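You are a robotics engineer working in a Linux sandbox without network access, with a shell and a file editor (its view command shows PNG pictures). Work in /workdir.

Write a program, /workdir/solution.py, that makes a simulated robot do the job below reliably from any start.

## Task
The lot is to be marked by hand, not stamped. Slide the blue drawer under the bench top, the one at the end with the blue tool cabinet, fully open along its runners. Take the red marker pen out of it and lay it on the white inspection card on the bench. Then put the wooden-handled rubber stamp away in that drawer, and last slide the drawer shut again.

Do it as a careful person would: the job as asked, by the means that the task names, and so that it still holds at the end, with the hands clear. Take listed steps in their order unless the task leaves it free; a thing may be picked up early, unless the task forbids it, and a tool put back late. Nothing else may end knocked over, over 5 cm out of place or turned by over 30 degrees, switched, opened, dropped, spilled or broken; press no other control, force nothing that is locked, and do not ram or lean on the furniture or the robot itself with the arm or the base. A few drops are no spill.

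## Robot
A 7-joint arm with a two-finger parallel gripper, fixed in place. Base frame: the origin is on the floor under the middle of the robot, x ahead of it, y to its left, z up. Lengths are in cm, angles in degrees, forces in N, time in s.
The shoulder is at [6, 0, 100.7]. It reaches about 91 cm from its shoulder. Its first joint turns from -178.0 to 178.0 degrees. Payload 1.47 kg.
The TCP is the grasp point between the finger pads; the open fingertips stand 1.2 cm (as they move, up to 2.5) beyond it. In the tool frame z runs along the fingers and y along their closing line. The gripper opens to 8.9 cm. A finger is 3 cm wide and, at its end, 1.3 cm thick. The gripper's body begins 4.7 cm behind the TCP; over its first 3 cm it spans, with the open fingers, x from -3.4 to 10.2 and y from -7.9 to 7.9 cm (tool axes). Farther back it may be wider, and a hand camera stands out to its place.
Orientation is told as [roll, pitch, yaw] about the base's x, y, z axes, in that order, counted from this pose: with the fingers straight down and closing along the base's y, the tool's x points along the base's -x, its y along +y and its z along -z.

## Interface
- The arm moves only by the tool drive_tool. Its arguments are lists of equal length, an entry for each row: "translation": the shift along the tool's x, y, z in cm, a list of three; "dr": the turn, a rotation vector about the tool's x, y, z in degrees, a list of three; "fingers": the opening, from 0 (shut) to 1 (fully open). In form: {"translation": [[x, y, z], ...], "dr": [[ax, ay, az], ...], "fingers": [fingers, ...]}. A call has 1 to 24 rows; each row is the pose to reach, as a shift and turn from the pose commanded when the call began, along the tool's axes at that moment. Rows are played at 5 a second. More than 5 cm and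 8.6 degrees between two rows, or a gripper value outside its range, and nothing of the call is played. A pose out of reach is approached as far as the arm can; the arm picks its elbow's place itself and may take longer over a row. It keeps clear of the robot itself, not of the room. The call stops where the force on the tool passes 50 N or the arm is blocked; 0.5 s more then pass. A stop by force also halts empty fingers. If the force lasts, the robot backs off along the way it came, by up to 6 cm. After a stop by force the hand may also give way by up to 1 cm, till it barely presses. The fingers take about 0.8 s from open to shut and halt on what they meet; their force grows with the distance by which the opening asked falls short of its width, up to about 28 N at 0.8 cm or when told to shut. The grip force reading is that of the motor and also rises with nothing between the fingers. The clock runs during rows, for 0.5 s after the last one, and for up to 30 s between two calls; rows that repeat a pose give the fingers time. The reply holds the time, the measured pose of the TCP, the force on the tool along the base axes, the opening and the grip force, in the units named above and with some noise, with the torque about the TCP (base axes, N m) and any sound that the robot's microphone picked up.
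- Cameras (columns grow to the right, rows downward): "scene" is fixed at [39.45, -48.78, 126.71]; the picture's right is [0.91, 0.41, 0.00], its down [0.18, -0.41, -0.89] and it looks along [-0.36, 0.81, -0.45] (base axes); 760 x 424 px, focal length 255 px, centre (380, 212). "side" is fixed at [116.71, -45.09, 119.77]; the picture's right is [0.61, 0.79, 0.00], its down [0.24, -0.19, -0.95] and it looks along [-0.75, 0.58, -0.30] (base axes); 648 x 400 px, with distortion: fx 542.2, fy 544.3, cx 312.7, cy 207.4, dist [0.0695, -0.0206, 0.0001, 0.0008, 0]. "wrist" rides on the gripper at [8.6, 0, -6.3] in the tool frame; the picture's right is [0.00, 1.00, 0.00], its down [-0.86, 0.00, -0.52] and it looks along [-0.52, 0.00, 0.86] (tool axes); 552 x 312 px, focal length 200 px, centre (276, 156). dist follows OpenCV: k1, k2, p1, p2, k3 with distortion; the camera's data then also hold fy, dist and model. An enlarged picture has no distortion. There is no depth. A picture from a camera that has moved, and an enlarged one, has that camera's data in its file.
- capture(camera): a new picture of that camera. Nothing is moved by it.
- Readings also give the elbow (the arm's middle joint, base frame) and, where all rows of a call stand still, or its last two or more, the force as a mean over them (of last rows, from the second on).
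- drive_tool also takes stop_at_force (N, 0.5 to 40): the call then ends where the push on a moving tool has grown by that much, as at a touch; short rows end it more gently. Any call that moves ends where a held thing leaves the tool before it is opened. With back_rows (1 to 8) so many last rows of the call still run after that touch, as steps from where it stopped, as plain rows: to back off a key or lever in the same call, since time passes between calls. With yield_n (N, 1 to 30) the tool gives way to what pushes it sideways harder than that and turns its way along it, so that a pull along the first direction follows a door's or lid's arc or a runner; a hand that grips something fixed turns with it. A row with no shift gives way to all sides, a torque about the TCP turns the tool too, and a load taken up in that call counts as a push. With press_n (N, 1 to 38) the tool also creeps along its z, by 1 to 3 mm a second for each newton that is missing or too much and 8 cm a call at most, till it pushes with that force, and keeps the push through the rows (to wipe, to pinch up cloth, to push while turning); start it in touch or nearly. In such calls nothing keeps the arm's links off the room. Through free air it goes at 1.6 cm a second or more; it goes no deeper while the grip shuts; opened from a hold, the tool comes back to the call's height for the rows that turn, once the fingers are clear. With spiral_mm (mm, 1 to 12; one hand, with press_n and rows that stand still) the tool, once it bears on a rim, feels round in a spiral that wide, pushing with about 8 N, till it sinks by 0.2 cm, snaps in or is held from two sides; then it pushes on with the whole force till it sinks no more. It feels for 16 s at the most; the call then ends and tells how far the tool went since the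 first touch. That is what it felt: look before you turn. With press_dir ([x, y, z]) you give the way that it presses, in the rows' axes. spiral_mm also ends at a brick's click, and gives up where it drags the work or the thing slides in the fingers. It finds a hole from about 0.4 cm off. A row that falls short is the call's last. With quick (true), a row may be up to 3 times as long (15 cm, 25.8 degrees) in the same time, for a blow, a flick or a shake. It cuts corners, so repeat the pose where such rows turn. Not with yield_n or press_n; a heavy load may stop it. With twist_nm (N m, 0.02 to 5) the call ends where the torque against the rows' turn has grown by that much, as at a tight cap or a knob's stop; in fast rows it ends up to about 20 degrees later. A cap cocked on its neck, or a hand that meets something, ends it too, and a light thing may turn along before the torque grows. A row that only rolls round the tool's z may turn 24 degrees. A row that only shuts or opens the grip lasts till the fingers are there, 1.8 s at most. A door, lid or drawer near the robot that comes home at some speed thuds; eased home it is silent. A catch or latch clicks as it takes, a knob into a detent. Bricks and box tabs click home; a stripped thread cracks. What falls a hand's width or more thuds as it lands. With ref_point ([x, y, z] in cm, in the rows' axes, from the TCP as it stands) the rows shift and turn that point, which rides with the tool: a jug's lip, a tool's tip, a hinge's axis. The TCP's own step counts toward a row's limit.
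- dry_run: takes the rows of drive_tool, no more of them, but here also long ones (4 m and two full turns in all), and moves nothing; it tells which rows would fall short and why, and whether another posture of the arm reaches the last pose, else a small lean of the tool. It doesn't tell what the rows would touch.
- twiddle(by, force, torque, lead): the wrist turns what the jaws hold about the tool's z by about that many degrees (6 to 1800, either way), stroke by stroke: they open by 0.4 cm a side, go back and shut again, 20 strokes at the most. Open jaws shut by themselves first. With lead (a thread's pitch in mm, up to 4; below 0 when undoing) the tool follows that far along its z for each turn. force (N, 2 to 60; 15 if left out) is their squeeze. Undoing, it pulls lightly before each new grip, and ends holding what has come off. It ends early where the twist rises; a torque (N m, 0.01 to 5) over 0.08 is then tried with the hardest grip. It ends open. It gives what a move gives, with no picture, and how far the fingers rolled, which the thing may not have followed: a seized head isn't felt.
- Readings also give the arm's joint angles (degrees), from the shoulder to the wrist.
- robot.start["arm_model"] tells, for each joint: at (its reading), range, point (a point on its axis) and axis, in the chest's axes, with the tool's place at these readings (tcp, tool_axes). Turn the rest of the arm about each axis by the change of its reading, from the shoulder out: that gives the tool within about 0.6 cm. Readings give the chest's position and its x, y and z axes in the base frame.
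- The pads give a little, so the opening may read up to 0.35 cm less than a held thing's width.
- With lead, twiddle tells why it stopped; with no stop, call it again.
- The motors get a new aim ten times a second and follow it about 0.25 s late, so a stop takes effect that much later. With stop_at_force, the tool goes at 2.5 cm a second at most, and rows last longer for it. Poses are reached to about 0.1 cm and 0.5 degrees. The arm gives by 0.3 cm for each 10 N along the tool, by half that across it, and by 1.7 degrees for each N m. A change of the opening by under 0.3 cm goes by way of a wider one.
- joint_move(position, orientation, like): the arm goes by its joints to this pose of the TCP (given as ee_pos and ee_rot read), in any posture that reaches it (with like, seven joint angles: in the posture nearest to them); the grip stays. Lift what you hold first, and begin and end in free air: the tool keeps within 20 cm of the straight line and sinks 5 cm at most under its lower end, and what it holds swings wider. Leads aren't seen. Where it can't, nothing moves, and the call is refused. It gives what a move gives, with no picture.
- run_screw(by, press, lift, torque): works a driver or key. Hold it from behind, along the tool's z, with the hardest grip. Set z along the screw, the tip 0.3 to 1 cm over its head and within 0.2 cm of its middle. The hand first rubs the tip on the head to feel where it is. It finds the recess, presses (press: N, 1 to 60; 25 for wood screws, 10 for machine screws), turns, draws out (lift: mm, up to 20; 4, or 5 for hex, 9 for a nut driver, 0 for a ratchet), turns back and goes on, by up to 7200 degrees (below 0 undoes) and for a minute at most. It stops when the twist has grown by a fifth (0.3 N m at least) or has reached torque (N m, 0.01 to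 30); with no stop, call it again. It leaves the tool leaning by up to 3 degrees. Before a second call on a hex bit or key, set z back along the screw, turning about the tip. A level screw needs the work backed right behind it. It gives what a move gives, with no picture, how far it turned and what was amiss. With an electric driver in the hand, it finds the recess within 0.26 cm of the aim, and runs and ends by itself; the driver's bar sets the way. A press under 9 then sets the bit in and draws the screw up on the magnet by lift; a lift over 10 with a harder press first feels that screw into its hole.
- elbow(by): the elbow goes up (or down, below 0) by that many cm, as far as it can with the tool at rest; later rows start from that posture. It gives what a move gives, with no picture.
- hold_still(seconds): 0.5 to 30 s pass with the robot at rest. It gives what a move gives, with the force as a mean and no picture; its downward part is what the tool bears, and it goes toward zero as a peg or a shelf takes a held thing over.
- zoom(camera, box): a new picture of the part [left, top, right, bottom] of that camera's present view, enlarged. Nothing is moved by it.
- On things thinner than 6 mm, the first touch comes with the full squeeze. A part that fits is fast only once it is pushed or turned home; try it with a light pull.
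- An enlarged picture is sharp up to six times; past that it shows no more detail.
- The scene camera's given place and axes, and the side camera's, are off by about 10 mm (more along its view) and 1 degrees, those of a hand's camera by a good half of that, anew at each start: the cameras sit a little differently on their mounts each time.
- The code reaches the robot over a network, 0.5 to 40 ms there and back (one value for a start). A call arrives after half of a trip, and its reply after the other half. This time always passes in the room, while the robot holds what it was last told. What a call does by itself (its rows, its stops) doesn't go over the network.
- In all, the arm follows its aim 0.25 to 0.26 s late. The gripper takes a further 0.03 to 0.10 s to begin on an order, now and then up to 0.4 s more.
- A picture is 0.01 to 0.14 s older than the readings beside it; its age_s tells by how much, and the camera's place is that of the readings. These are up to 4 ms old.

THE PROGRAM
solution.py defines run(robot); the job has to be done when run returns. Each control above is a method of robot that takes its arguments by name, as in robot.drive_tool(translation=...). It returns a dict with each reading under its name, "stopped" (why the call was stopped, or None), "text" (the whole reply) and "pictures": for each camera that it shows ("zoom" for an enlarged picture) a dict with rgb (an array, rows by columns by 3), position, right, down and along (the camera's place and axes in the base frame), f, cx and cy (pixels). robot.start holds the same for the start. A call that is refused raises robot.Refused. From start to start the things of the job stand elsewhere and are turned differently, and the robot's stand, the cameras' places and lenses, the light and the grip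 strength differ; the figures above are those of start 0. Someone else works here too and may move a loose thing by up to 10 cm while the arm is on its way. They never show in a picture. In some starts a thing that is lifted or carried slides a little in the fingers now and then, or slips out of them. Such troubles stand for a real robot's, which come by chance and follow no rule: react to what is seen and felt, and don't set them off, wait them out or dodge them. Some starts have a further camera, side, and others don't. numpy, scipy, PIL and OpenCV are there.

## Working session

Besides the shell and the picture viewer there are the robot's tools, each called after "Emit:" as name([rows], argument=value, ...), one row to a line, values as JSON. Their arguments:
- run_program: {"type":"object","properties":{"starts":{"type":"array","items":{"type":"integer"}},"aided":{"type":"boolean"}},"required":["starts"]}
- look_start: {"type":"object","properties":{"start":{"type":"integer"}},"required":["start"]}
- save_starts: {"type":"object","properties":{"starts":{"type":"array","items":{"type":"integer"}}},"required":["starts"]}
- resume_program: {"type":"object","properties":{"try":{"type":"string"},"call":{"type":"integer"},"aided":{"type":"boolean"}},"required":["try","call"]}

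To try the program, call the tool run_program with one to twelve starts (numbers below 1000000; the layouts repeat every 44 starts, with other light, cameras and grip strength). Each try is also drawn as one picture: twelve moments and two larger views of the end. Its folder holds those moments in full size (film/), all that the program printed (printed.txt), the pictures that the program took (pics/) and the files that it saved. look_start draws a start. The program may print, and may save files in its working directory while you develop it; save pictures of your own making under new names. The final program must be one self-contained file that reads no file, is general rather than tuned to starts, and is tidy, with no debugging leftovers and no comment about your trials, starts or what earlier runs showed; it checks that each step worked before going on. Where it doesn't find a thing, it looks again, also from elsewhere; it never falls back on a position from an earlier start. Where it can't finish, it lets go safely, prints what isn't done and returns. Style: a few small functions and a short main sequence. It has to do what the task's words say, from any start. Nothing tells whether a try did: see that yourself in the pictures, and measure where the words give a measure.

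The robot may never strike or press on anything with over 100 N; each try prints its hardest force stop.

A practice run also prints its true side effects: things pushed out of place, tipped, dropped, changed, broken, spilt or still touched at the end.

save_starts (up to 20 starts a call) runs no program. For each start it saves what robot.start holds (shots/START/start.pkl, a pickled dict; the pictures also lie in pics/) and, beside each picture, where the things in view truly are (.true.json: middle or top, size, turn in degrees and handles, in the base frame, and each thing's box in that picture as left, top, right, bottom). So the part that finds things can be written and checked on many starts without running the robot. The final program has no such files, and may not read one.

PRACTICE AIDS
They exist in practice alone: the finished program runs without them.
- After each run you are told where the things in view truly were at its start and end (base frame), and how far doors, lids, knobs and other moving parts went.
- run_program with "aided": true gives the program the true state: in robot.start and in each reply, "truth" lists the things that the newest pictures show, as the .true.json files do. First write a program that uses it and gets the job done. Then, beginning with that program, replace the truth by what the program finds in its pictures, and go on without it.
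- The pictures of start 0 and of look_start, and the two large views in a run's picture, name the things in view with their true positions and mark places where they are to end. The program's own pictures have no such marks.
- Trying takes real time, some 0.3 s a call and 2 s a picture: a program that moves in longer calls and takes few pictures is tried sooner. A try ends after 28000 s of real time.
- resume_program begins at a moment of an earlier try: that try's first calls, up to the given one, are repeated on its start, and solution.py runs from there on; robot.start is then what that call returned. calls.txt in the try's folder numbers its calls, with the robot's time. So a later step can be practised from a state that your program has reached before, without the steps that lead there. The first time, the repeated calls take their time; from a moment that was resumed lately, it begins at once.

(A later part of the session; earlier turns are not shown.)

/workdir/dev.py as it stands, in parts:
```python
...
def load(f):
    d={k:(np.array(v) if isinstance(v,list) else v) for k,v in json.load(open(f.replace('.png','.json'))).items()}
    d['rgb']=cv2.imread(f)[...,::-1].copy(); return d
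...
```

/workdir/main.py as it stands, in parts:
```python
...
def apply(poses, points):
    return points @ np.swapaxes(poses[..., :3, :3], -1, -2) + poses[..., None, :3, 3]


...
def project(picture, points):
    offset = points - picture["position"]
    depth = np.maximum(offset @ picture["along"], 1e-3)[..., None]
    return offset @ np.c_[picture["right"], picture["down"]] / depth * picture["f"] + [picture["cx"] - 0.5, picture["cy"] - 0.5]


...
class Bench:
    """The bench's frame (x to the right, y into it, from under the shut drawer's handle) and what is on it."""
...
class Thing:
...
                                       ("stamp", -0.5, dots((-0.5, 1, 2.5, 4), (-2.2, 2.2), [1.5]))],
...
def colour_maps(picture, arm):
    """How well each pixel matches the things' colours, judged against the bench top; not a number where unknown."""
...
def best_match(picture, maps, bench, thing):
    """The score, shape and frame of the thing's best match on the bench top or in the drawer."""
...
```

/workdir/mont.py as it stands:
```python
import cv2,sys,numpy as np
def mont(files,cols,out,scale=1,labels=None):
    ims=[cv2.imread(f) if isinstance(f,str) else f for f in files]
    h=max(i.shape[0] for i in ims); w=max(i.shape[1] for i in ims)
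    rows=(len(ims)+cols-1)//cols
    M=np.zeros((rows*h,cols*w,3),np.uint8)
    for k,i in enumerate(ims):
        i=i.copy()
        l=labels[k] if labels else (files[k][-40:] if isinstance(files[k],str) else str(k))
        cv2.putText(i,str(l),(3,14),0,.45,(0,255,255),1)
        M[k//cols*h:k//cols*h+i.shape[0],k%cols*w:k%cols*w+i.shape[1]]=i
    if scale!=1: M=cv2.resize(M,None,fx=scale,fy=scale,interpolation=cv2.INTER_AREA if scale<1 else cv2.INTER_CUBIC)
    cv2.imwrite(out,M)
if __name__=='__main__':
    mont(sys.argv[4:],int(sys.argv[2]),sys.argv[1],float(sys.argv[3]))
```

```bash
                             if len(match) == 2 and match[0].distance < min(250, 0.7 * match[1].distance)])
            if len(same) > 10:
                pairs.append((one, other, pixels[same[:, 0]], pixels2[same[:, 1]]))

    def misses(error):
        return np.concatenate([error / 20] + [(ground(corrected(one, error), pixels, BENCH_Z)
                                               - ground(corrected(other, error), pixels2, BENCH_Z))[:, :2].ravel()
                                              for one, other, pixels, pixels2 in pairs])

    error = np.zeros(6)
    for scale in (1, 0.3, 0.1):
        result = optimize.least_squares(misses, error, loss="cauchy", f_scale=scale)
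        error = result.x
    return error, 0.1 * np.sqrt(np.linalg.inv(result.jac.T @ result.jac).diagonal()[:3].max())


# ---------------------------------------------------------------- the loose things

def rings(*profile):
    """Points on level circles, each given by its radius and height."""
    return np.array([radius * heading(angle) + height * UP for radius, height in profile for angle in range(0, 360, 30)])


def outline(length, width, height):
    return box_edges((-length / 2, -width / 2, height), (length / 2, width / 2, height), 1.0)


@dataclass(eq=False)
class Shape:
    """One way in which a thing rests, in a frame on its support."""
    size: tuple
    marks: list             # (colour, weight, points that show that colour); the first is searched for
    grip_width: float = 0
    grip_height: float = 0
    opening: float = 0
    grip_places: tuple = (0,)
    grip_yaws: tuple = (0, 180)
    grip_rolls: tuple = (0,)

    @property
    def box(self):
        return np.multiply(self.size, (-0.5, -0.5, 0)), np.multiply(self.size, (0.5, 0.5, 1))


@dataclass(eq=False)
class Thing:
    """A loose thing: its possible shapes, the likeliest first, and how it was last seen."""
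    name: str
    shapes: list
    shape: Shape = None
    frame: np.ndarray = None

    @property
    def place(self):
        return self.frame[:3, 3]

    @property
    def level(self):
        return BENCH_Z if self.place[2] > 80 else FLOOR_Z

    def distance(self, points):
        return box_distance((points - self.place) @ self.frame[:3, :3], [self.shape.box])


CARD = Shape((12.7, 7.6, 0.2), [("paper", 0.3, dots((-4, -2, 0, 2, 4), (-2, 0, 2), [0.1])),
                                ("paper", 0.7, outline(12.2, 7.1, 0.1)), ("paper", -0.7, outline(13.5, 8.4, 0.1))])
BARREL = np.linspace(-5.6, 1.6, 9)
MARKER = Shape((13.5, 2.0, 1.8), [("red", 0.55, dots(np.linspace(2.3, 6.4, 7), (-0.6, 0, 0.6), [0.9])),
                                  ("red", 0.2, dots([-6.3], (-0.4, 0, 0.4), [0.9])), ("red", -0.4, outline(6, 3, 0.9) + 4.4 * X),
                                  ("white", 0.35, dots(BARREL, (-0.6, 0.6), [0.9])),
                                  ("white", -0.12, dots(BARREL, (-1.4, 1.4), [0.9]))],
               grip_width=1.8, grip_height=0.9, opening=3.0, grip_places=(-4, -2, 0, 2, 4), grip_rolls=(-14, -7, 0, 7, 14))
KNOB = rings((0.45, 2.6), (0.45, 3.6), (0.7, 4.6), (1.0, 5.5), (1.25, 6.4), (0, 6.4), (0.6, 7.4))
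BLOCK, BAND = np.r_[outline(5.6, 2.4, 1.7), outline(3.6, 1.0, 1.7)], rings((1.35, 7.1))
STAMP = Shape((6.2, 3.2, 7.8), [("stamp", 0.5, KNOB), ("stamp", 0.4, BLOCK), ("purple", 0.3, BAND),
                                ("purple", -0.3, rings((0.5, 7.6))), ("stamp", -1.0, rings((4.6, 1), (2.2, 6.4)))],
              grip_width=3.0, grip_height=6.2, opening=5.8, grip_yaws=tuple(range(0, 360, 20)))
TOPPLED = pose((-3.9, 0, 1.55), turn(UP, 90) @ turn(X, 90))
FALLEN_STAMP = Shape((7.8, 6.2, 3.1), [("stamp", 0.5, apply(TOPPLED, KNOB)), ("stamp", 0.4, apply(TOPPLED, BLOCK - 0.4 * UP)),
                                       ("purple", 0.3, apply(TOPPLED, BAND)), ("stamp", -0.5, outline(10, 8.5, 1)),
                                       ("stamp", -0.5, dots((-0.5, 1, 2.5, 4), (-2.2, 2.2), [1.5]))],
                     grip_width=6.2, grip_height=1.55, opening=8.4, grip_places=(-2.6,))


def hidden(picture, arm):
    """The pixels that the hand and what it holds may cover."""
    half, tip = max(0, arm.gap) / 2, finger_reach(arm.gap)
    finger = np.r_[dots((-1.6, 1.6), (half - 0.1, half + 0.9), [tip + 0.1]), dots([1.6], [half + 1.5], [tip - 1.3]),
                   dots((-1.6, 1.6), (half - 0.1, half + 2), [-2.6])]
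    mask = np.zeros(picture["rgb"].shape[:2], np.uint8)
    for part in (finger, finger * [1, -1, 1], dots([1.6], (-half - 3.5, half + 3.5), (-2.6, -5)), arm.load):
        if len(part):
            corners = np.clip(project(picture, apply(arm.tool, part)), -5000, 5000)
            cv2.fillConvexPoly(mask, cv2.convexHull(np.int32(corners)), 1)
    return cv2.dilate(mask, np.ones((5, 5))) > 0


def colour_maps(picture, arm):
    """How well each pixel matches the things' colours, judged against the bench top; not a number where unknown."""
    bench, shade = arm.bench, np.log(cv2.GaussianBlur(np.float32(picture["rgb"]), (0, 0), 0.6) + 6)
    levels = np.where(hidden(picture, arm), 0, bench.level_seen(picture))
    if bench.wood is None:
        bench.wood = np.median(shade[levels == BENCH_Z], 0)
    red, green, blue = (shade - bench.wood).transpose(2, 0, 1)
    unusual = np.dstack([shade.min(2), red - green, green - blue])
    for level in np.unique(levels):
        unusual[levels == level] -= np.median(unusual[levels == level], 0)
    span = min(255, int(8 * picture["f"] / max(10, picture["position"][2] - 80)) * 2 + 1)
    grain = np.where((levels == BENCH_Z) & (np.abs(red - green) < 0.15), red - green, 0)
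    orange = red - green - (cv2.medianBlur(np.uint8(grain * 800 + 128), span) - 128.0) / 800
    purple = ramp(1.5 * red - 2.5 * green + blue, 0.15, 0.35) * ramp(blue - green, 0.0, 0.15) * ramp(red - green, 0.4, 0.28)
    maps = {"red": ramp(red - green, 0.25, 0.6) * ramp(green - blue, 0.2, 0.0),
            "white": ramp(unusual[..., 0], 0.1, 0.6),
            "paper": ramp(blue - red, 0.2, 0.42) * ramp(red, -0.3, 0.0) * ramp(blue - red, 1.0, 0.8),
            "purple": purple,
            "stamp": np.maximum(purple, ramp(orange, 0.01, 0.08) * ramp(orange, 0.4, 0.28) * ramp(green - blue, 0.55, 0.4)),
            "clutter": (np.abs(unusual) > [0.7, 0.16, 0.22]).any(2), "level": levels}
    return {colour: np.where(levels > 0, values, np.nan) for colour, values in maps.items()}


def in_sight(picture, maps, points):
    return np.abs(sample(picture, maps["level"], points) - points[..., 2]) < 1


def note_clutter(picture, maps, bench):
    """Renews, for the parts in sight, the points on the bench top and the drawer's floor where something lies."""
    for level, known in bench.clutter.items():
        grid = bench.grid(*bench.extent(level), level, 0.5)
        if grid.size:
            taken = in_sight(picture, maps, grid) & (sample(picture, maps["clutter"], grid) > 0.5)
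            bench.clutter[level] = np.r_[known[~in_sight(picture, maps, known)], grid[taken]]


def fit(picture, maps, shape, spots):
    """How well (about 0 to 1) the shape matches the picture somewhere on these spots, and in which frame."""
    def frames(trials):
        result = np.tile(np.eye(4), (len(trials), 1, 1))
        result[:, :3, :3] = Rotation.from_rotvec(trials[:, 3:] * UP, degrees=True).as_matrix()
        result[:, :3, 3] = trials[:, :3] - result[:, :3, :3] @ (key * [1, 1, 0])
        return result

    def scores(trials):
        placed = frames(trials)
        return sum(weight * np.nan_to_num(sample(picture, maps[colour], apply(placed, points)), nan=0.3).mean(1)
                   for colour, weight, points in shape.marks)

    key = shape.marks[0][2].mean(0)
    match = np.nan_to_num(sample(picture, maps[shape.marks[0][0]], spots + key[2] * UP))
    trials = np.array([[*spot, yaw] for spot in spots[np.argsort(-match)[:min(600, (match > 0.5).sum())]]
                       for yaw in range(0, 360, 15)])
    if not len(trials):
        return 0, None
    dice = np.random.default_rng(0)
    for spread in (1, 0.7, 0.5, 0.3, 0.2, 0.1):
        kept = trials[np.argsort(-scores(trials))[:30]]
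        trials = np.r_[kept, kept.repeat(20, 0) + spread * dice.normal(size=(20 * len(kept), 4)) * [0.5, 0.5, 0, 6]]
    final = scores(trials)
    return final.max(), frames(trials)[final.argmax()]


def best_match(picture, maps, bench, thing):
    """The score, shape and frame of the thing's best match on the bench top or in the drawer."""
    best = (0, None, None)
    for level in (BENCH_Z, FLOOR_Z):
        grid = bench.grid(*bench.extent(level), level, 1.0).reshape(-1, 3)
        for rank, shape in enumerate(thing.shapes) if len(grid) else ():
            score, frame = fit(picture, maps, shape, grid)
            if score - 0.1 * rank > best[0] and bench.over(level, frame[:3, 3]):
                best = (score - 0.1 * rank, shape, frame)
    return best


def look(arm, *things):
    """Takes a picture from where the hand is; tells which of the things it shows, and notes their places."""
    picture, seen = arm.photo(), set()
    maps = colour_maps(picture, arm)
    note_clutter(picture, maps, arm.bench)
    for thing in things:
        score, shape, frame = best_match(picture, maps, arm.bench, thing)
        zoom = 0 if frame is None else np.linalg.norm(frame[:3, 3] - picture["position"]) / 13
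        if score > 0.35 and zoom > 2:
            detail = arm.close_up(picture, frame[:3, 3] + shape.size[2] / 2 * UP, min(zoom, 5))
            score, shape, frame = best_match(detail, colour_maps(detail, arm), arm.bench, thing)
        if score > 0.55:
            thing.shape, thing.frame = shape, frame
            seen.add(thing)
    return seen


def locate(arm, *things):
    """Looks for the things from here, where they last were, into the drawer and over the bench, till all are seen."""
    bench = arm.bench
    drawer = [((0, -17, 108), (0, -17, FLOOR_Z)), ((-8, -22, 100), (-4, -20, FLOOR_Z)), ((8, -12, 102), (6, -16, FLOOR_Z))]
    top = [((x, y - 18, 122), (x, y, BENCH_Z)) for x, y in ((-10, 20), (-32, 20), (12, 22), (-25, 36), (-10, 8), (5, 36))]
    views = [(bench.point(*eye), bench.point(*target)) for eye, target in (drawer if bench.out > 20 else []) + top]
    missing = set(things) - look(arm, *things)
    last = [(thing.place * [1, 1, 0] + 116 * UP - 6 * bench.inward, thing.place) for thing in missing if thing.shape]
    for wide, (eye, target) in itertools.product((bench.right, bench.inward), last + views):
        if missing and arm.view(eye, target, wide):
            missing -= look(arm, *missing)
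    if missing:
        raise Trouble(f"I cannot find the {missing.pop().name}")


# ---------------------------------------------------------------- finding the bench and its drawer

def bench_direction(arm, pictures):
    """Looks down around the robot till the bench's edges stand out."""
    for azimuth in (bearing(arm.tool[:3, 3] - SHOULDER), 90, 0, 45, -45, -90):
        inward, clarity = bench_inward(pictures)
        if clarity > 4:
            return inward
        if arm.view(SHOULDER + 42 * heading(azimuth) + 22 * UP, SHOULDER + 58 * heading(azimuth) - 15 * UP, heading(azimuth + 90)):
            pictures.append(arm.photo())
    return bench_inward(pictures)[0]


def beside_cabinet(bench, pictures):
    """Whether the pictures show the blue cabinet just past this drawer's end of the bench."""
    beyond = bench.grid((52, 20), (66, 44), BENCH_Z, 2)
    blue = np.concatenate([sample(picture, blueness(picture), beyond) for picture in pictures])
    return (blue > 0.1).sum() > 5 + (blue <= 0.1).sum()


def find_bench(arm):
    """Finds the drawer at the cabinet's end from beside the robot; returns the pictures taken on the way."""
    pictures = [arm.photo()]
    inward = bench_direction(arm, pictures)
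    right = np.cross(inward, UP)
    for aim, side in itertools.product((0, 35, -35), (36, -36)):
        eye = SHOULDER + side * right + 6 * UP
        if abs(bearing(side * right)) < 100 and arm.view(eye, eye + 50 * inward + aim * right - 32 * UP, right):
            pictures.append(arm.photo())
            for handle in sorted(find_handles(pictures[-1], inward), key=lambda place: -place @ right):
                bench = Bench(handle, inward)
                if not beside_cabinet(bench, pictures) and arm.view(bench.point(10, -5, 124), bench.point(20, 22, BENCH_Z), right):
                    pictures.append(arm.photo())
                if beside_cabinet(bench, pictures):
                    arm.bench = bench
                    return pictures
    raise Trouble("I cannot find the drawer")


def calibrate(arm, pictures):
    """Takes pictures of the bench top from different sides till the hand camera's mount is known."""
    bench = arm.bench
    for count, (x, y, z, spin) in enumerate(((-30, 8, 118, 60), (-12, 0, 122, 0), (-25, 14, 112, -60), (-5, 10, 115, 90), (-35, 0, 120, 0))):
        if arm.view(bench.point(x, y, z), bench.point(x, 20, BENCH_Z), turn(UP, spin) @ bench.right):
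            pictures.append(arm.photo())
        error, doubt = mount_error(pictures, bench) if count else (None, np.inf)
        if doubt < 0.03:
            break
    if doubt > 0.15:
        raise Trouble("I cannot calibrate the hand camera")
    arm.mount_error = error
    bench.set_frame(bench.point(0, 0, 0), bench_inward([corrected(picture, error) for picture in pictures])[0])


def sight_handle(arm):
    """The middle of the shut drawer's handle, seen from close by; None if it does not show there."""
    bench = arm.bench
    for eye in ((0, -18, 99), (-8, -22, 104), (8, -16, 101), (-16, -26, 102)):
        if arm.view(bench.point(*eye), bench.point(0, 0, HANDLE_Z), bench.right):
            for handle in find_handles(arm.photo(), bench.inward):
                if np.linalg.norm(handle - bench.point(0, 0, HANDLE_Z)) < 8:
                    return handle
    return None


# ---------------------------------------------------------------- sliding the drawer

def handle_grasp(arm, goal):
    """A grasp on the handle that lasts as far toward the goal as possible: its pose, posture and reach."""
    bench = arm.bench
    options = list(itertools.product((0, 180), (35, 42, 50, 58, 66), range(-45, 46, 15), (-5, 0, 5)))
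    grasps = bench.frame @ np.array([backed(pose((along, -bench.out, HANDLE_Z), turn(X, tilt) @ hand_axes(side, swing)), 1.2)
                                     for side, tilt, swing, along in options])
    awkward = np.array([(swing / 60) ** 2 + (along / 12) ** 2 + (tilt - 58) ** 2 / 2000 for _, tilt, swing, along in options])
    free = arm.clearance(grasps, BAR_OPENING)
    costs = np.where(free > 0.1, awkward + np.maximum(0, 0.8 - free), np.inf)
    for share in (1, 0.75, 0.5, 0.25):
        reach = bench.out + share * (goal - bench.out)
        ends = shifted(grasps, (bench.out - reach) * bench.inward)
        _, index, joints = arm.model.choose(np.stack([backed(grasps, 7), grasps, ends, backed(ends, 6)], 1), costs)
        if joints is not None:
            return grasps[index], joints, reach
    raise Trouble("the drawer's handle is out of reach")


def slide_drawer(arm, goal):
    """Slides the drawer by its handle till it is felt to meet the stop at that end of its runners."""
    bench = arm.bench
    way = bench.inward * (1 if goal < bench.out else -1)
    for _ in range(6):
        grasp, joints, reach = handle_grasp(arm, goal)
        arm.fingers(BAR_OPENING)
        if not arm.travel(joints):
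            continue
        arm.line(grasp, 2, stop_at_force=6)
        arm.fingers(0, yield_n=3)
        at_stop = False
        if abs(arm.gap - BAR_WIDTH) < 0.45:
            begin = arm.tool
            arm.line(shifted(begin, max(0, abs(reach - bench.out) - 2.5) * way), 2, yield_n=5)
            at_stop = reach == goal and not arm.line(shifted(arm.tool, 5 * way), 0.5, stop_at_force=10) and arm.gap > 0.7
            bench.out -= (arm.tool - begin)[:3, 3] @ bench.inward
        arm.fingers(BAR_OPENING)
        arm.line(backed(arm.tool, 6))
        if at_stop and abs(bench.out - goal) < 1.5:
            bench.out = goal
            return
    raise Trouble("the drawer does not slide to its stop")


def open_drawer(arm):
    handle = sight_handle(arm)
    if handle is None:
        raise Trouble("I cannot see the drawer's handle")
    arm.bench.set_frame(handle, arm.bench.inward)
    slide_drawer(arm, RUNNER_LENGTH)


def shut_drawer(arm):
    for _ in range(3):
        slide_drawer(arm, 0)
        handle = sight_handle(arm)
        if handle is None:
            raise Trouble("I cannot see whether the drawer is shut")
        arm.bench.out = -arm.bench.local(handle)[1]
        if arm.bench.out < 0.7:
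            return
    raise Trouble("the drawer does not stay shut")


# ---------------------------------------------------------------- planning a pick and a place

def grasps_on(shape):
    """Tool poses that grip the shape, in its frame, and how awkward each is."""
    grasps, costs = [], []
    tips = np.r_[fingertips(shape.grip_width), fingertips(shape.opening)]
    for yaw, pitch, roll, place in itertools.product(shape.grip_yaws, (-25, -12, 0, 12, 25, 38, 48, 58),
                                                     shape.grip_rolls, shape.grip_places):
        grasp = backed(pose((place, 0, shape.grip_height), hand_axes(yaw, pitch, roll)), 1.0)
        grasps.append(shifted(grasp, max(0, -apply(grasp, tips)[:, 2].min()) * pad_upward(grasp) / pad_upward(grasp)[2]))
        costs.append((pitch / 55) ** 2 + 1.5 * (roll / 14) ** 2 + (place / 5) ** 2)
    return np.array(grasps), np.array(costs)


def tight(clearance):
    return np.where(clearance > 0.2, np.maximum(0, 1 - clearance / 1.5) + 0.3 * np.maximum(0, 1 - clearance / 4), np.inf)


def stretch(tools):
    distance = np.linalg.norm(backed(tools, 24.7)[..., :3, 3] - SHOULDER, axis=-1)
    return np.where(distance < 72, ramp(distance, 66, 72) ** 2, np.inf)


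def way_in(tools):
    """The poses above the bench's height, hovering and in place, by which the hand comes to a grip."""
    hover = withdrawn(tools, 10)
    return np.stack([at_least(hover, BENCH_Z + 7), hover, tools], -3)


def pick_costs(arm, thing, picks):
    """How close the hand comes to the walls and the other things when it grips in these poses."""
    opening, path = thing.shape.opening, way_in(picks)
    poses = np.concatenate([path, np.stack([withdrawn(picks, 4), shifted(picks, 4 * UP), shifted(picks, 9 * UP)], 1)], 1)
    tips = apply(picks, fingertips(opening))
    room = np.where(tips[..., 2] < thing.level + 2.5, arm.bench.room(thing.level, tips, thing), 9).min(1)
    return tight(arm.clearance(poses, opening, besides=thing).min(1)) + 3 * ramp(room, 1.0, 0.3) + stretch(picks)


def carry_paths(bench, start, ends, grasps, heights):
    """Tool paths that lift a thing, carry it over the bench and the drawer only, set it down and leave it."""
    lifted, above = at_least(np.broadcast_to(start, ends.shape), heights[:, None]), at_least(ends, heights[:, None])
    a, b = bench.local(lifted[:, :3, 3]), bench.local(above[:, :3, 3])
    via, crossing = between(lifted, above, 0.5), (a[:, 1] - 3) * (b[:, 1] - 3) < 0
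    edge = a[crossing] + (b - a)[crossing] * (3 - a[crossing, 1:2]) / (b - a)[crossing, 1:2]
    via[crossing, :3, 3] = apply(bench.frame, np.clip(edge, [-14, -99, 0], [14, 99, 200]))
    tools = np.stack([lifted, via, above, ends], 1) @ grasps[:, None]
    return np.concatenate([tools, withdrawn(tools[:, -1:], 8)], 1)


def carry_costs(arm, thing, grasps, paths):
    """How close the hand and the thing come to anything on these paths."""
    shares = (0.0, 0.25, 0.5, 0.75)
    tools = np.stack([between(paths[:, leg], paths[:, leg + 1], share) for leg in range(4) for share in shares], 1)
    body = apply(tools[:, :13] @ np.linalg.inv(grasps)[:, None], outline(*thing.shape.size[:2], 1.8))
    return tight(np.minimum(arm.clearance(tools, thing.shape.opening, besides=thing).min(1),
                            arm.bench.distance(body, thing).min((1, 2))))


def plan_move(arm, thing, goals, held=None):
    """The best grasp, carrying path and first posture that take the thing to one of the goals; None if there is none."""
    ends, end_costs = goals
    if held is None:
        start, (grasps, costs) = thing.frame, grasps_on(thing.shape)
        costs = costs + pick_costs(arm, thing, start @ grasps)
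    else:
        start, grasps, costs = arm.tool @ np.linalg.inv(held), held[None], np.zeros(1)
    spin = np.linalg.norm(spin_between(start, ends), axis=1)
    way = np.linalg.norm(ends[:, :2, 3] - start[:2, 3], axis=1)
    guesses = (costs[:, None] + end_costs + spin / 250 + way / 100 + stretch(ends @ grasps[:, None]))[..., None] + [0, 0.4]
    order, best = np.argsort(guesses, None)[:np.isfinite(guesses).sum()], (np.inf, None)
    for batch in np.split(order, range(250, len(order), 250))[:12] if len(order) else ():
        if best[0] < guesses.flat[batch[0]] + 0.8:
            break
        which, end, high = np.unravel_index(batch, guesses.shape)
        paths = carry_paths(arm.bench, start, ends[end], grasps[which], BENCH_Z + 3.5 + 7 * high)
        lead = way_in(start @ grasps[which]) if held is None else np.broadcast_to(arm.tool, paths[:, :1].shape)
        total, index, joints = arm.model.choose(np.concatenate([lead, paths], 1),
                                                guesses.flat[batch] + carry_costs(arm, thing, grasps[which], paths),
                                                None if held is None else arm.joints)
        if total < best[0]:
            best = (total, (grasps[which[index]], paths[index], joints))
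    return best[1]


def spots(places, costs, yaws):
    """Goal frames at these places in each of the yaws, with their costs."""
    frames = np.array([pose(place, turn(UP, yaw)) for place in places for yaw in yaws]).reshape(-1, 4, 4)
    return frames, np.repeat(costs, len(yaws))


def bench_spots(bench, thing):
    """Free places on the bench top, in easy reach, where the thing can be put down and gripped afresh."""
    places = bench.grid((-36, 11), (24, 26), BENCH_Z, 6).reshape(-1, 3)
    costs = np.abs(np.linalg.norm(places - SHOULDER, axis=1) - 58) / 25 + 3 * ramp(bench.room(BENCH_Z, places, thing), 9, 4)
    best = np.argsort(costs)[:8]
    frames, costs = spots(places[best], costs[best], range(0, 360, 30))
    sideways = np.cross(frames[:, :3, 0], unit((frames[:, :3, 3] - SHOULDER) * [1, 1, 0]))[:, 2]
    return frames, costs + 3.5 + sideways ** 2


def card_spots(card):
    """The middle of the card, best along its length."""
    yaws = np.arange(0, 360, 15)
    frames, _ = spots([card.place + 0.1 * UP], [0], yaws + bearing(card.frame[:3, 0]))
    return frames, 0.7 * np.sin(np.radians(yaws)) ** 2


def drawer_spots(bench, thing):
    """The roomiest places on the drawer's floor."""
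    (left, front), (right, back) = bench.extent(FLOOR_Z)
    places = bench.grid((left + 6, front + 6), (right - 5, back - 6), FLOOR_Z, 2.5).reshape(-1, 3)
    costs = 2.5 * ramp(bench.room(FLOOR_Z, places, thing), 6, 2) ** 2
    best = np.argsort(costs)[:36]
    return spots(places[best], costs[best], range(0, 360, 30))


# ---------------------------------------------------------------- picking and placing

def pick_up(arm, thing, grasp, joints):
    """Comes over the thing, looks again and grips it; returns the grasp that it has, or None."""
    shape, frame, planned = thing.shape, thing.frame, thing.frame @ grasp
    arm.fingers(shape.opening)
    if not (arm.travel(joints) and arm.line(withdrawn(planned, 10))):
        return None
    if look(arm, thing) and thing.shape is shape:
        pick = shifted(planned, thing.place - frame[:3, 3]) if shape is STAMP else thing.frame @ grasp
        if apart(planned, pick) < 2.5 and np.isfinite(pick_costs(arm, thing, pick[None])[0]):
            arm.line(withdrawn(pick, 10))
            arm.line(withdrawn(pick, 3.5), 2)
            arm.line(withdrawn(pick, -0.15), 0.5, stop_at_force=3)
            if arm.tool[2, 3] < pick[2, 3] + 0.7:
                arm.fingers(0)
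                if -0.5 < arm.gap - shape.grip_width < 0.45:
                    return np.linalg.inv(thing.frame) @ pick
                arm.fingers(shape.opening)
            thing.shapes.append(thing.shapes.pop(thing.shapes.index(shape)))
            arm.line(withdrawn(arm.tool, 10), 2)
    arm.line(at_least(arm.tool, BENCH_Z + 7))
    return None


def carry(arm, thing, path):
    """Moves the thing along the path; tells whether it is still in the fingers."""
    for goal in path:
        for _ in range(3):
            if apart(arm.tool, goal) > 0.3 and arm.gap > thing.shape.grip_width / 2:
                arm.line(goal, 2.5)
        if arm.gap < thing.shape.grip_width / 2:
            return False
        if apart(arm.tool, goal) > 2.5:
            raise Trouble(f"the way with the {thing.name} is blocked")
    return True


def let_go(arm, opening):
    arm.fingers(opening)
    arm.load = np.zeros((0, 3))
    arm.line(withdrawn(arm.tool, 8), 2)
    arm.line(at_least(arm.tool, BENCH_Z + 9))


def put_down(arm, thing, grasp, goals, others):
    """Carries the thing over its goal, looks whether that still holds, and lowers it till it touches."""
    arm.load = apply(np.linalg.inv(grasp), dots(*zip(*thing.shape.box)))
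    for attempt in range(5):
        plan = plan_move(arm, thing, goals(), grasp)
        if plan is None:
            raise Trouble(f"there is no way to put the {thing.name} down")
        path = plan[1]
        if attempt and (apart(arm.tool, path[2]) < 2.5 or attempt == 4):
            if carry(arm, thing, [path[2], shifted(path[3], 2.5 * UP)]):
                arm.line(shifted(path[3], -0.8 * UP), 0.4, stop_at_force=3)
                thing.frame = path[3] @ np.linalg.inv(grasp)
            break
        if not carry(arm, thing, path[:3]):
            break
        look(arm, *others)
    let_go(arm, thing.shape.opening)


def roll_inward(arm, marker):
    """Rolls the marker away from the drawer's wall under the shut fingertips, to make room for a grip."""
    bench = arm.bench
    way = marker.frame[:3, 1] * np.sign(marker.frame[:3, 1] @ (bench.point(0, -14, FLOOR_Z) - marker.place))
    options = list(itertools.product((0, 180), (-20, -10, 0, 10, 20), (-12, 0, 12), (-3, 0, 3), (-0.6, 0.1, 0.8)))
    touches = np.array([backed(pose(marker.place + 1.8 * UP + along * marker.frame[:3, 0] - lead * way,
                                    hand_axes(bearing(way) + side, pitch, roll)), finger_reach(0))
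                        for side, pitch, roll, along, lead in options])
    costs = np.array([(pitch / 25) ** 2 + (roll / 15) ** 2 + (along / 5) ** 2 - lead for _, pitch, roll, along, lead in options])
    paths = np.concatenate([way_in(touches), shifted(touches, 3 * way)[:, None]], 1)
    _, index, joints = arm.model.choose(paths, costs + 2 * tight(arm.clearance(paths, 0).min(1)))
    if joints is None:
        raise Trouble("the marker is out of reach")
    arm.fingers(0)
    if arm.travel(joints) and arm.line(shifted(touches[index], 8 * UP)):
        before = marker.frame
        if look(arm, marker) and apart(before, marker.frame) < 2:
            touch = shifted(touches[index], marker.place - before[:3, 3])
            arm.line(shifted(touch, 2 * UP), 2)
            arm.line(shifted(touch, -0.7 * UP), 0.4, stop_at_force=2)
            arm.line(shifted(arm.tool, min(4, (options[index][4] + 1.3) / 0.45) * way), 0.3, press_n=3)
            arm.line(shifted(arm.tool, 8 * UP), 1.5)
        arm.line(at_least(arm.tool, BENCH_Z + 9))


def bring(arm, thing, goals, is_there, others):
    """Picks and places the thing, if need be by way of the bench top, till it is seen to lie where it belongs."""
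    def all_goals():
        return tuple(np.concatenate(part) for part in zip(goals(), bench_spots(arm.bench, thing)))

    for _ in range(12):
        locate(arm, thing)
        if is_there():
            return
        plan = plan_move(arm, thing, all_goals())
        if plan is None and thing.shape is MARKER and thing.level == FLOOR_Z:
            roll_inward(arm, thing)
        elif plan is None:
            raise Trouble(f"the {thing.name} is out of reach")
        else:
            grasp = pick_up(arm, thing, plan[0], plan[2])
            if grasp is not None:
                put_down(arm, thing, grasp, all_goals, others)
    raise Trouble(f"the {thing.name} does not stay in its place")


def lies_on(arm, marker, card):
    """Whether the marker, as last seen, lies well within the card."""
    if marker.level != BENCH_Z:
        return False
    locate(arm, card)
    return (np.abs((marker.place - card.place) @ card.frame[:3, :2]) < (3.0, 2.0)).all()


def give_up(arm):
    """Sets down whatever the hand holds, opens it and lifts it clear."""
    if len(arm.load):
        arm.line(at_least(shifted(arm.tool, -30 * UP), FLOOR_Z), 0.5, stop_at_force=3)
    if arm.opening == 0:
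        let_go(arm, min(FULL_GAP, arm.gap + 1.5))


def run(robot):
    arm = Arm(robot)
    card, marker, stamp = Thing("card", [CARD]), Thing("marker", [MARKER]), Thing("stamp", [STAMP, FALLEN_STAMP])
    to_do = ["open the drawer", "lay the marker on the card", "put the stamp in the drawer", "shut the drawer"]
    try:
        calibrate(arm, find_bench(arm))
        arm.bench.things = [stamp]
        locate(arm, card, stamp)
        open_drawer(arm)
        to_do.pop(0)
        bring(arm, marker, lambda: card_spots(card), lambda: lies_on(arm, marker, card), [card, stamp])
        to_do.pop(0)
        bring(arm, stamp, lambda: drawer_spots(arm.bench, stamp), lambda: stamp.level == FLOOR_Z, [])
        to_do.pop(0)
        shut_drawer(arm)
        print("The job is done.")
    except (Trouble, robot.Refused) as reason:
        give_up(arm)
        print(f"Stopped because {reason}. Not done: {', '.join(to_do)}.")
E
cat > harness.py <<'E'


# ================= dev harness (not part of the final program)
import pickle, time, traceback
np.set_printoptions(precision=2, suppress=True, linewidth=200)
_T = {}; _L = []; _S = {}
_NAME = {"card": "inspection card", "marker": "marker pen", "stamp": "rubber stamp"}
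def _log(*a):
    with open('log.txt', 'a') as f: print('%5.0f' % _S['arm'].reading['clock'], *a, file=f)
class _Robot:
    def __init__(s, r): s._r = r; s.start = r.start; s.Refused = r.Refused
    def __getattr__(s, n):
        def call(**k):
            try: r = getattr(s._r, n)(**k)
            except s.Refused as e:
                _log('  REFUSED', n, str(e)[:150]); raise
            for t in r.get('truth', []): _T[t['name']] = t
            if r.get('stopped'): _log('  stop', n, {a: b for a, b in k.items() if a not in ('translation', 'dr', 'fingers', 'like')}, str(r['stopped'])[:110], r.get('ft_force'), r.get('finger_gap'))
            ex = [l for l in r.get('text', '').split('\n') if any(w in l.lower() for w in ('sound', 'thud', 'short', 'heard'))]
            if ex and n in ('drive_tool', 'joint_move'): _log('  text', ' / '.join(ex)[:200])
            return r
        return call
_init = Arm.__init__
def _i(s, r): _S['arm'] = s; _init(s, r)
Arm.__init__ = _i
def _loc(p): return _S['arm'].bench.local(p).round(1)
def _ori(t):
    z = t[:3, 2]; return 'tilt %.0f' % np.degrees(np.arccos(min(1, -z[2])))
_bm = best_match
def best_match(picture, maps, bench, thing):
    r = _bm(picture, maps, bench, thing); t = _T.get(_NAME[thing.name]); a = _S['arm']
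    e = '' if t is None or r[2] is None else 'err %s %.0f tilt %s' % (((r[2][:3, 3] - t['centre']) @ bench.frame[:3, :2]).round(2), (bearing(r[2][:3, 0]) - t['yaw'] + 90) % 180 - 90, t['tilt'])
    _log('  see#%d' % len(_L), thing.name, 'f%.0f' % picture['f'], '%.2f' % r[0], 'FALLEN' if r[1] is FALLEN_STAMP else '', '' if r[2] is None else '%s yaw %.0f' % (_loc(r[2][:3, 3]), bearing(r[2][:3, 0] @ bench.frame[:3, :3])), e)
    _L.append(dict(picture=picture, name=thing.name, score=r[0], frame=r[2], tool=a.tool, gap=a.gap, load=a.load, out=bench.out, bench=bench.frame, wood=bench.wood, truth=t, clutter=dict(bench.clutter)))
    return r
def _wrap(name, show):
    f = globals()[name]
    def g(*a, **k):
        t0 = time.process_time(); r = f(*a, **k); _log(name, show(r, *a, **k), '(%.0fs)' % (time.process_time() - t0)); return r
    globals()[name] = g
def _hd(r, arm):
    t = _T.get('right bench drawer'); return r if r is None or t is None else 'err %s dir %.2f' % ((r - t['handles'][0]) @ arm.bench.frame[:3, :3], (bearing(arm.bench.inward) + 22.5) % 45 - 22.5)
_wrap('sight_handle', _hd)
_wrap('mount_error', lambda r, p, b: '%s doubt %.3f n%d' % (r[0], r[1], len(p)))
_wrap('bench_direction', lambda r, a, p: '%.1f n%d' % (bearing(r), len(p)))
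_wrap('find_bench', lambda r, a: 'n%d shoulder %s' % (len(r), _loc(SHOULDER)))
_wrap('handle_grasp', lambda r, a, g: 'out %.1f reach %.1f %s j %s' % (a.bench.out, r[2], _ori(r[0]), r[1].round()))
_wrap('slide_drawer', lambda r, a, g: 'done')
_wrap('plan_move', lambda r, a, t, g, h=None: None if r is None else '%s %s grasp %s %s -> %s carry z %.0f' % (t.name, 'held' if h is not None else '', r[0][:3, 3].round(1), _ori(r[0]), _loc((r[1][3] @ np.linalg.inv(r[0]))[:3, 3]), (r[1][1] @ np.linalg.inv(r[0]))[2, 3]))
_wrap('pick_up', lambda r, a, *k: '%s gap %.2f' % (r is not None, a.gap))
_wrap('carry', lambda r, a, *k: '%s gap %.2f at %s' % (r, a.gap, _loc(a.tool[:3, 3])))
_wrap('roll_inward', lambda r, *k: '')
_wrap('give_up', lambda r, *k: '')
_run = run
def run(robot):
    try: _run(_Robot(robot))
    except Exception: _log(traceback.format_exc()); print(traceback.format_exc()[-300:])
    finally: pickle.dump(_L, open('looks.pkl', 'wb'))
E
cat main.py harness.py > solution.py; python3 -c "import solution" && wc -l main.py
```

```text
1080 main.py
```

Emit:
run_program(starts=[1,6], aided=true)

```text
start 1: the program ran to its end; ended at 149 s after 98 calls; force stops 0; side effects: none; picture: runs/010_start1/film.png
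truly, at the start (base frame, cm): right bench drawer middle [94.4, 6.8, 72.6], slid to 0.0 (shut 0.0, open 38.0); inspection card middle [73.9, 10.6, 85.1], turned 179.0 degrees; rubber stamp middle [79.5, 22.7, 88.9], turned 163.0 degrees
truly, at the end (base frame, cm): right bench drawer middle [94.4, 6.8, 72.6], slid to 0.0 (shut 0.0, open 38.0); marker pen middle [74.1, 10.6, 86.1], turned 164.0 degrees; inspection card middle [73.9, 10.5, 85.1], turned 179.0 degrees; rubber stamp middle [97.2, 6.8, 73.3], turned 145.0 degrees; masking tape middle [99.7, -4.9, 70.6], turned -45.0 degrees; pen middle [90.0, 7.6, 69.9], turned -53.0 degrees
truly, parts that move: right bench drawer slides from 0 (shut) to 380 (open) mm: 0 at the start, 0 to 380 on the way, 0 at the end; parts scale tare button slides from 0 (shut) to 2 (open) mm: -0 at the start, -0 to -0 on the way, -0 at the end
The job is done.

start 6: the program ran to its end; ended at 279 s after 199 calls; force stops 0; side effects: none; picture: runs/010_start6/film.png
truly, at the start (base frame, cm): right bench drawer middle [80.3, -7.4, 72.6], slid to 0.0 (shut 0.0, open 38.0); inspection card middle [57.9, -2.6, 85.1], turned -144.0 degrees; rubber stamp middle [68.7, -5.8, 88.9], turned -33.0 degrees
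truly, at the end (base frame, cm): right bench drawer middle [53.4, -34.3, 72.6], slid to 38.0 (shut 0.0, open 38.0); marker pen middle [48.6, -20.4, 71.0], turned 21.0 degrees; inspection card middle [57.9, -2.6, 85.1], turned -144.0 degrees; rubber stamp middle [68.7, -5.8, 88.9], turned -33.0 degrees; bench drawer right top [58.0, -29.7, 69.4], turned -45.0 degrees; pen middle [48.8, -22.7, 69.9], turned -25.0 degrees; insulating tape middle [57.3, -12.0, 70.3], turned -45.0 degrees; ruler middle [60.1, -27.2, 69.5], turned -43.0 degrees; masking tape middle [58.7, -45.9, 70.6], turned -45.0 degrees
truly, parts that move: right bench drawer slides from 0 (shut) to 380 (open) mm: 0 at the start, 0 to 380 on the way, 380 at the end
Stopped because the marker does not stay in its place. Not done: lay the marker on the card, put the stamp in the drawer, shut the drawer.
```

```bash
cd /workdir && cat runs/010_start1/log.txt | cut -c1-190; echo; cat runs/010_start6/log.txt | cut -c1-190 | head -50
```

```text
    0 bench_direction 44.2 n1 (0s)
    7 find_bench n2 shoulder [-57.  -47.1 100.7] (1s)
   17 mount_error [-0.05  0.28 -0.75 -0.42  0.4  -0.4 ] doubt 0.053 n4 (1s)
   23 mount_error [ 0.06  0.21 -0.94 -0.41  0.36 -0.35] doubt 0.013 n5 (2s)
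   23   see#0 card f200 1.00  [-16.9   9.2  85. ] yaw -136 err [0.25 0.03] 0 tilt 0
   23   see#1 card f452 1.00  [-17.    9.3  85. ] yaw -135 err [0.17 0.13] 0 tilt 0
   23   see#2 stamp f200 0.76  [-21.7  21.5  85. ] yaw 35 err [ 0.01 -0.19] 7 tilt 0
   23   see#3 stamp f446 0.84  [-21.7  21.6  85. ] yaw -153 err [ 0.01 -0.14] -1 tilt 0
   33 sight_handle err [ 0.23 -0.48  0.  ] dir -0.15 (1s)
   33 handle_grasp out 0.0 reach 38.0 tilt 58 j [-23.  52.   1.  83.  79.  52. -35.] (1s)
   47   stop drive_tool {'stop_at_force': 10} stopped in row 9: the force on the tool changed by as much as was asked; the commanded pose now lies on the ro [2.6, -1.5, 0.6] 1.19
   52 slide_drawer done (1s)
   52   see#4 marker f200 0.00   
   55   see#5 marker f200 0.83  [ -8.7 -26.1  69.4] yaw 163 err [ 0.17 -0.01] -0 tilt 0
   55   see#6 marker f637 0.97  [ -8.9 -26.   69.4] yaw 163 err [-0.03  0.05] -0 tilt 0
   55 plan_move marker  grasp [ 2.2 -0.   2.7] tilt 12 -> [-17.3   8.7  85.1] carry z 88 (3s)
   64   see#7 marker f200 0.94  [ -8.8 -26.   69.4] yaw 163 err [0.04 0.05] 0 tilt 0
   67   stop drive_tool {'stop_at_force': 3} stopped in row 8: the force on the tool changed by as much as was asked; the commanded pose now lies on the ro [0.2, -0.3, 0.1] 3.02
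   71 pick_up True gap 2.03 (0s)
   71 plan_move marker held grasp [ 2.2 -0.   2.7] tilt 12 -> [-17.3   8.7  85.1] carry z 88 (0s)
   78 carry True gap 2.03 at [-19.1   7.6  91.3] (0s)
   78   see#8 card f200 0.45  [-15.1  10.9  85. ] yaw 42 err [2.38 2.31] -2 tilt 0
   78   see#9 stamp f200 0.66 FALLEN [-23.2  22.2  85. ] yaw 131 err [-1.18  1.16] -77 tilt 0
   78 plan_move marker held grasp [ 2.2 -0.   2.7] tilt 12 -> [-17.3   8.7  85.1] carry z 89 (0s)
   80 carry True gap 2.03 at [-19.3   7.5  90.3] (0s)
   80   stop drive_tool {'stop_at_force': 3} stopped in row 8: the force on the tool changed by as much as was asked; the commanded pose now lies on the ro [-1.2, -0.6, 0.6] 2.03
   86   see#10 marker f200 0.86  [-17.2   8.7  85. ] yaw -151 err [ 0.08 -0.01] -0 tilt 0
   86   see#11 card f200 0.83  [-17.3   8.3  85. ] yaw -135 err [ 0.05 -0.22] 1 tilt 0
   86   see#12 stamp f200 0.83  [-21.9  21.1  85. ] yaw -22 err [0.13 0.  ] -50 tilt 0
   86 plan_move stamp  grasp [-0.1 -0.4  7.1] tilt 25 -> [-13.9 -16.2  69.4] carry z 88 (1s)
   93   see#13 stamp f200 0.56  [-23.   20.7  85. ] yaw -146 err [-0.94 -0.37] 6 tilt 0
   93   see#14 stamp f424 0.58  [-23.   20.7  85. ] yaw 33 err [-0.94 -0.34] 5 tilt 0
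  100 pick_up True gap 3.13 (1s)
  100 plan_move stamp held grasp [-0.4 -0.2  7.1] tilt 25 -> [-13.9 -16.2  69.4] carry z 88 (0s)
  105 carry True gap 3.13 at [-14.1 -16.5  95.5] (0s)
  105 plan_move stamp held grasp [-0.4 -0.2  7.1] tilt 25 -> [-13.9 -23.8  69.4] carry z 88 (1s)
  108 carry True gap 3.13 at [-14.3 -24.1  95.6] (0s)
  108 plan_move stamp held grasp [-0.4 -0.2  7.1] tilt 25 -> [-13.9 -16.2  69.4] carry z 89 (1s)
  111 carry True gap 3.13 at [-14.3 -16.5  95.7] (0s)
  111 plan_move stamp held grasp [-0.4 -0.2  7.1] tilt 25 -> [  3.6 -16.2  69.4] carry z 89 (1s)
  114 carry True gap 3.13 at [  3.3 -16.4  95.5] (0s)
  114 plan_move stamp held grasp [-0.4 -0.2  7.1] tilt 25 -> [  1.1 -16.2  69.4] carry z 88 (1s)
  119 carry True gap 3.13 at [  0.8 -16.4  79. ] (0s)
  119   stop drive_tool {'stop_at_force': 3} stopped in row 9: the force on the tool changed by as much as was asked; the commanded pose now lies on the ro [0.1, -0.3, 0.5] 3.13
  126   see#15 stamp f200 0.62  [  1.3 -15.8  69.4] yaw -170 err [-0.54 -0.25] 0 tilt 0
  126   see#16 stamp f537 0.78  [  1.9 -15.5  69.4] yaw 24 err [0.06 0.03] 14 tilt 0
  126 handle_grasp out 38.0 reach 0.0 tilt 58 j [-62.  49.   1.  87.  56.  78. -47.] (1s)
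  141   stop drive_tool {'stop_at_force': 10} stopped in row 8: the force on the tool changed by as much as was asked; the commanded pose now lies on the ro [-1.7, -0.9, 1.3] 1.2
  141   text heard: thud
  146 slide_drawer done (1s)
  149 sight_handle err [1.72 0.25 0.  ] dir -0.15 (1s)

    0 bench_direction 44.1 n1 (0s)
    2 find_bench n2 shoulder [-55.8 -27.1 100.7] (1s)
   11 mount_error [-0.11  0.38  0.68 -0.07 -0.61 -0.3 ] doubt 0.014 n4 (2s)
   11   see#0 card f200 0.94  [-17.7   8.6  85. ] yaw 81 err [-0.01  0.04] -0 tilt 0
   11   see#1 card f579 0.98  [-17.8   8.7  85. ] yaw 82 err [-0.12  0.19] 0 tilt 0
   11   see#2 stamp f200 0.69  [-7.9 13.7 85. ] yaw -174 err [-0.12 -0.25] -7 tilt 0
   11   see#3 stamp f599 0.80  [-7.9 13.6 85. ] yaw -169 err [-0.07 -0.33] -1 tilt 0
   17 sight_handle err [-0.66 -0.54  0.  ] dir -0.20 (1s)
   17 handle_grasp out 0.0 reach 38.0 tilt 67 j [-44.  39.   1. 113.  94.  61. -66.] (1s)
   31   stop drive_tool {'stop_at_force': 10} stopped in row 10: the force on the tool changed by as much as was asked; the commanded pose now lies on the r [2.3, -2.0, 0.1] 1.2
   36 slide_drawer done (1s)
   36   see#4 marker f200 0.00   
   40   see#5 marker f200 0.96  [ -0.8 -26.8  69.4] yaw 141 err [ 0.03 -0.21] -0 tilt 0
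   40   see#6 marker f601 0.99  [ -0.8 -26.7  69.4] yaw 141 err [ 0.   -0.06] -0 tilt 0
   40 plan_move marker  grasp [2.2 0.  2.7] tilt 12 -> [-18.7   8.2  85.1] carry z 96 (2s)
   46   see#7 marker f200 0.81  [ -0.3 -27.2  69.4] yaw 139 err [ 0.55 -0.56] -2 tilt 0
   48   stop drive_tool {'stop_at_force': 3} stopped in row 8: the force on the tool changed by as much as was asked; the commanded pose now lies on the ro [-0.3, 0.0, 1.1] 2.96
   52 pick_up True gap 1.95 (0s)
   52 plan_move marker held grasp [ 2.2 -0.   2.7] tilt 12 -> [-18.7   8.2  85.1] carry z 96 (1s)
   61 carry True gap 1.95 at [-20.1   9.8  98.2] (0s)
   61   see#8 card f200 0.59  [-16.7  -5.4  69.4] yaw 82 err [  1.88 -13.38] 1 tilt 0
   61   see#9 card f625 0.61  [-16.6  -5.3  69.4] yaw 81 err [  2.03 -13.23] -0 tilt 0
   61   see#10 stamp f200 0.83  [-9.6 13.4 85. ] yaw -170 err [-0.89  0.02] -2 tilt 0
   61 plan_move marker held grasp [ 2.2 -0.   2.7] tilt 12 -> [-30.  23.  85.] carry z 92 (1s)
   66 carry True gap 1.95 at [-29.5  25.2  91.4] (0s)
   66   see#11 card f200 0.85  [-18.4   7.6  85. ] yaw 81 err [ 0.18 -0.38] -0 tilt 0
   66   see#12 card f455 0.91  [-18.5   7.7  85. ] yaw 82 err [ 0.14 -0.22] 1 tilt 0
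   66   see#13 stamp f200 0.43 FALLEN [ 13.5 -13.8  69.4] yaw -172 err [ 22.18 -27.2 ] -4 tilt 0
   66   see#14 stamp f998 0.50 FALLEN [ 11.7 -14.2  69.4] yaw 140 err [ 20.46 -27.59] -52 tilt 0
   66 plan_move marker held grasp [ 2.2 -0.   2.7] tilt 12 -> [-18.5   7.7  85.1] carry z 89 (1s)
   73 carry True gap 1.95 at [-20.2   9.   91.1] (0s)
   73   see#15 card f200 0.70  [-12.6 -11.   69.4] yaw -98 err [  6.01 -18.92] 0 tilt 0
   73   see#16 card f600 0.75  [-12.5 -10.9  69.4] yaw -99 err [  6.13 -18.88] 0 tilt 0
   73   see#17 stamp f200 0.55 FALLEN [ 2.1 12.4 85. ] yaw 170 err [10.8  -1.02] -23 tilt 0
   73   see#18 stamp f479 0.59 FALLEN [ 2.5 12.5 85. ] yaw 171 err [11.22 -0.85] -22 tilt 0
   73 plan_move marker held grasp [ 2.2 -0.   2.7] tilt 12 -> [-12.5 -10.9  69.5] carry z 88 (1s)
   80 carry True gap 1.95 at [-10.6  -9.6  91.3] (0s)
   80   see#19 card f200 0.34  [-19.7   2.3  85. ] yaw 83 err [-1.13 -5.67] 2 tilt 0
   80   see#20 stamp f200 0.12  [-11.6 -11.3  69.4] yaw -165 err [ -2.91 -24.7 ] 3 tilt 0
   80 plan_move marker held grasp [ 2.2 -0.   2.7] tilt 12 -> [-12.5 -10.9  69.5] carry z 89 (1s)
   84 carry True gap 1.95 at [-10.7  -9.6  74.7] (0s)
   84   stop drive_tool {'stop_at_force': 3} stopped in row 8: the force on the tool changed by as much as was asked; the commanded pose now lies on the ro [0.8, 0.4, 0.4] 1.95
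   90   see#21 marker f200 0.88  [-12.8 -11.1  69.4] yaw 39 err [-0.91 -0.74] 0 tilt 6
   90   see#22 marker f477 0.92  [-12.7 -11.2  69.4] yaw 39 err [-0.84 -0.8 ] 1 tilt 6
   90 plan_move marker  grasp [-3.4 -0.   2.9] tilt 38 -> [-12.5 -10.9  69.5] carry z 88 (2s)
   99   see#23 marker f200 0.73  [-11.9 -10.6  69.4] yaw 38 err [-0.02 -0.21] -0 tilt 6
  102   stop drive_tool {'stop_at_force': 3} stopped in row 7: the force on the tool changed by as much as was asked; the commanded pose now lies on the ro [0.6, -0.3, 0.6] 3.06
  106 pick_up False gap 3.06 (0s)
  106   see#24 marker f200 0.99  [-12.  -10.5  69.4] yaw 38 err [-0.14 -0.07] 0 tilt 6
  106   see#25 marker f496 1.03  [-11.9 -10.5  69.4] yaw 38 err [ 0.02 -0.06] 0 tilt 6
```

```bash
cd /workdir && cat > lk.py <<'E'
# python3 lk.py RUN:i RUN:j ...  -> v/a.png (picture | maps), re-evaluated with main.py
import sys,pickle,types,time
exec(open('main.py').read())
from mont import mont
np.set_printoptions(precision=2,suppress=True,linewidth=170)
TH={'card':lambda:Thing('card',[CARD]),'marker':lambda:Thing('marker',[MARKER]),'stamp':lambda:Thing('stamp',[STAMP,FALLEN_STAMP])}
_c={}
def get(run,i):
    if run not in _c: _c[run]=pickle.load(open(f'runs/{run}/looks.pkl','rb'))
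    return _c[run][i]
def setup(L):
    b=Bench(L['bench'][:3,3],L['bench'][:3,1]); b.out=L['out']; b.wood=L['wood']; b.clutter=dict(L['clutter'])
    return types.SimpleNamespace(tool=L['tool'],gap=L['gap'],load=L['load'],bench=b)
if __name__=='__main__':
    ims=[];lab=[]
    for a in sys.argv[1:]:
        run,ii=a.split(':')
        for i in ii.split(','):
            L=get(run,int(i)); arm=setup(L); p=L['picture']; m=colour_maps(p,arm); s,sh,f=best_match(p,m,arm.bench,TH[L['name']]())
            ch={'card':('paper','clutter','red'),'marker':('white','clutter','red'),'stamp':('purple','stamp','clutter')}[L['name']]
            v=np.uint8(255*np.nan_to_num(np.dstack([m[c]*(.35 if c=='clutter' else .8) for c in ch]),nan=.3)); im=p['rgb'][...,::-1].copy()
            if f is not None:
                for c,w,P in sh.marks:
                    for u in project(p,apply(f,P)): cv2.circle(v,tuple(np.int32(u.round())),1,(0,0,255) if w<0 else (255,255,255),-1)
            e=(f[:3,3]-L['truth']['centre'])[:2] if f is not None and L['truth'] else ''
            ims+=[im,v]; lab+=[f'{run} #{i} {L["name"]}',f'{s:.2f} {e} {"FALLEN" if sh is FALLEN_STAMP else ""}']
    mont(ims,4,'v/a.png',.8,lab)
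E
python3 lk.py 010_start1:7,8,9,13,15 010_start6:7,8,11,15,17
```

```text
(no output)
```

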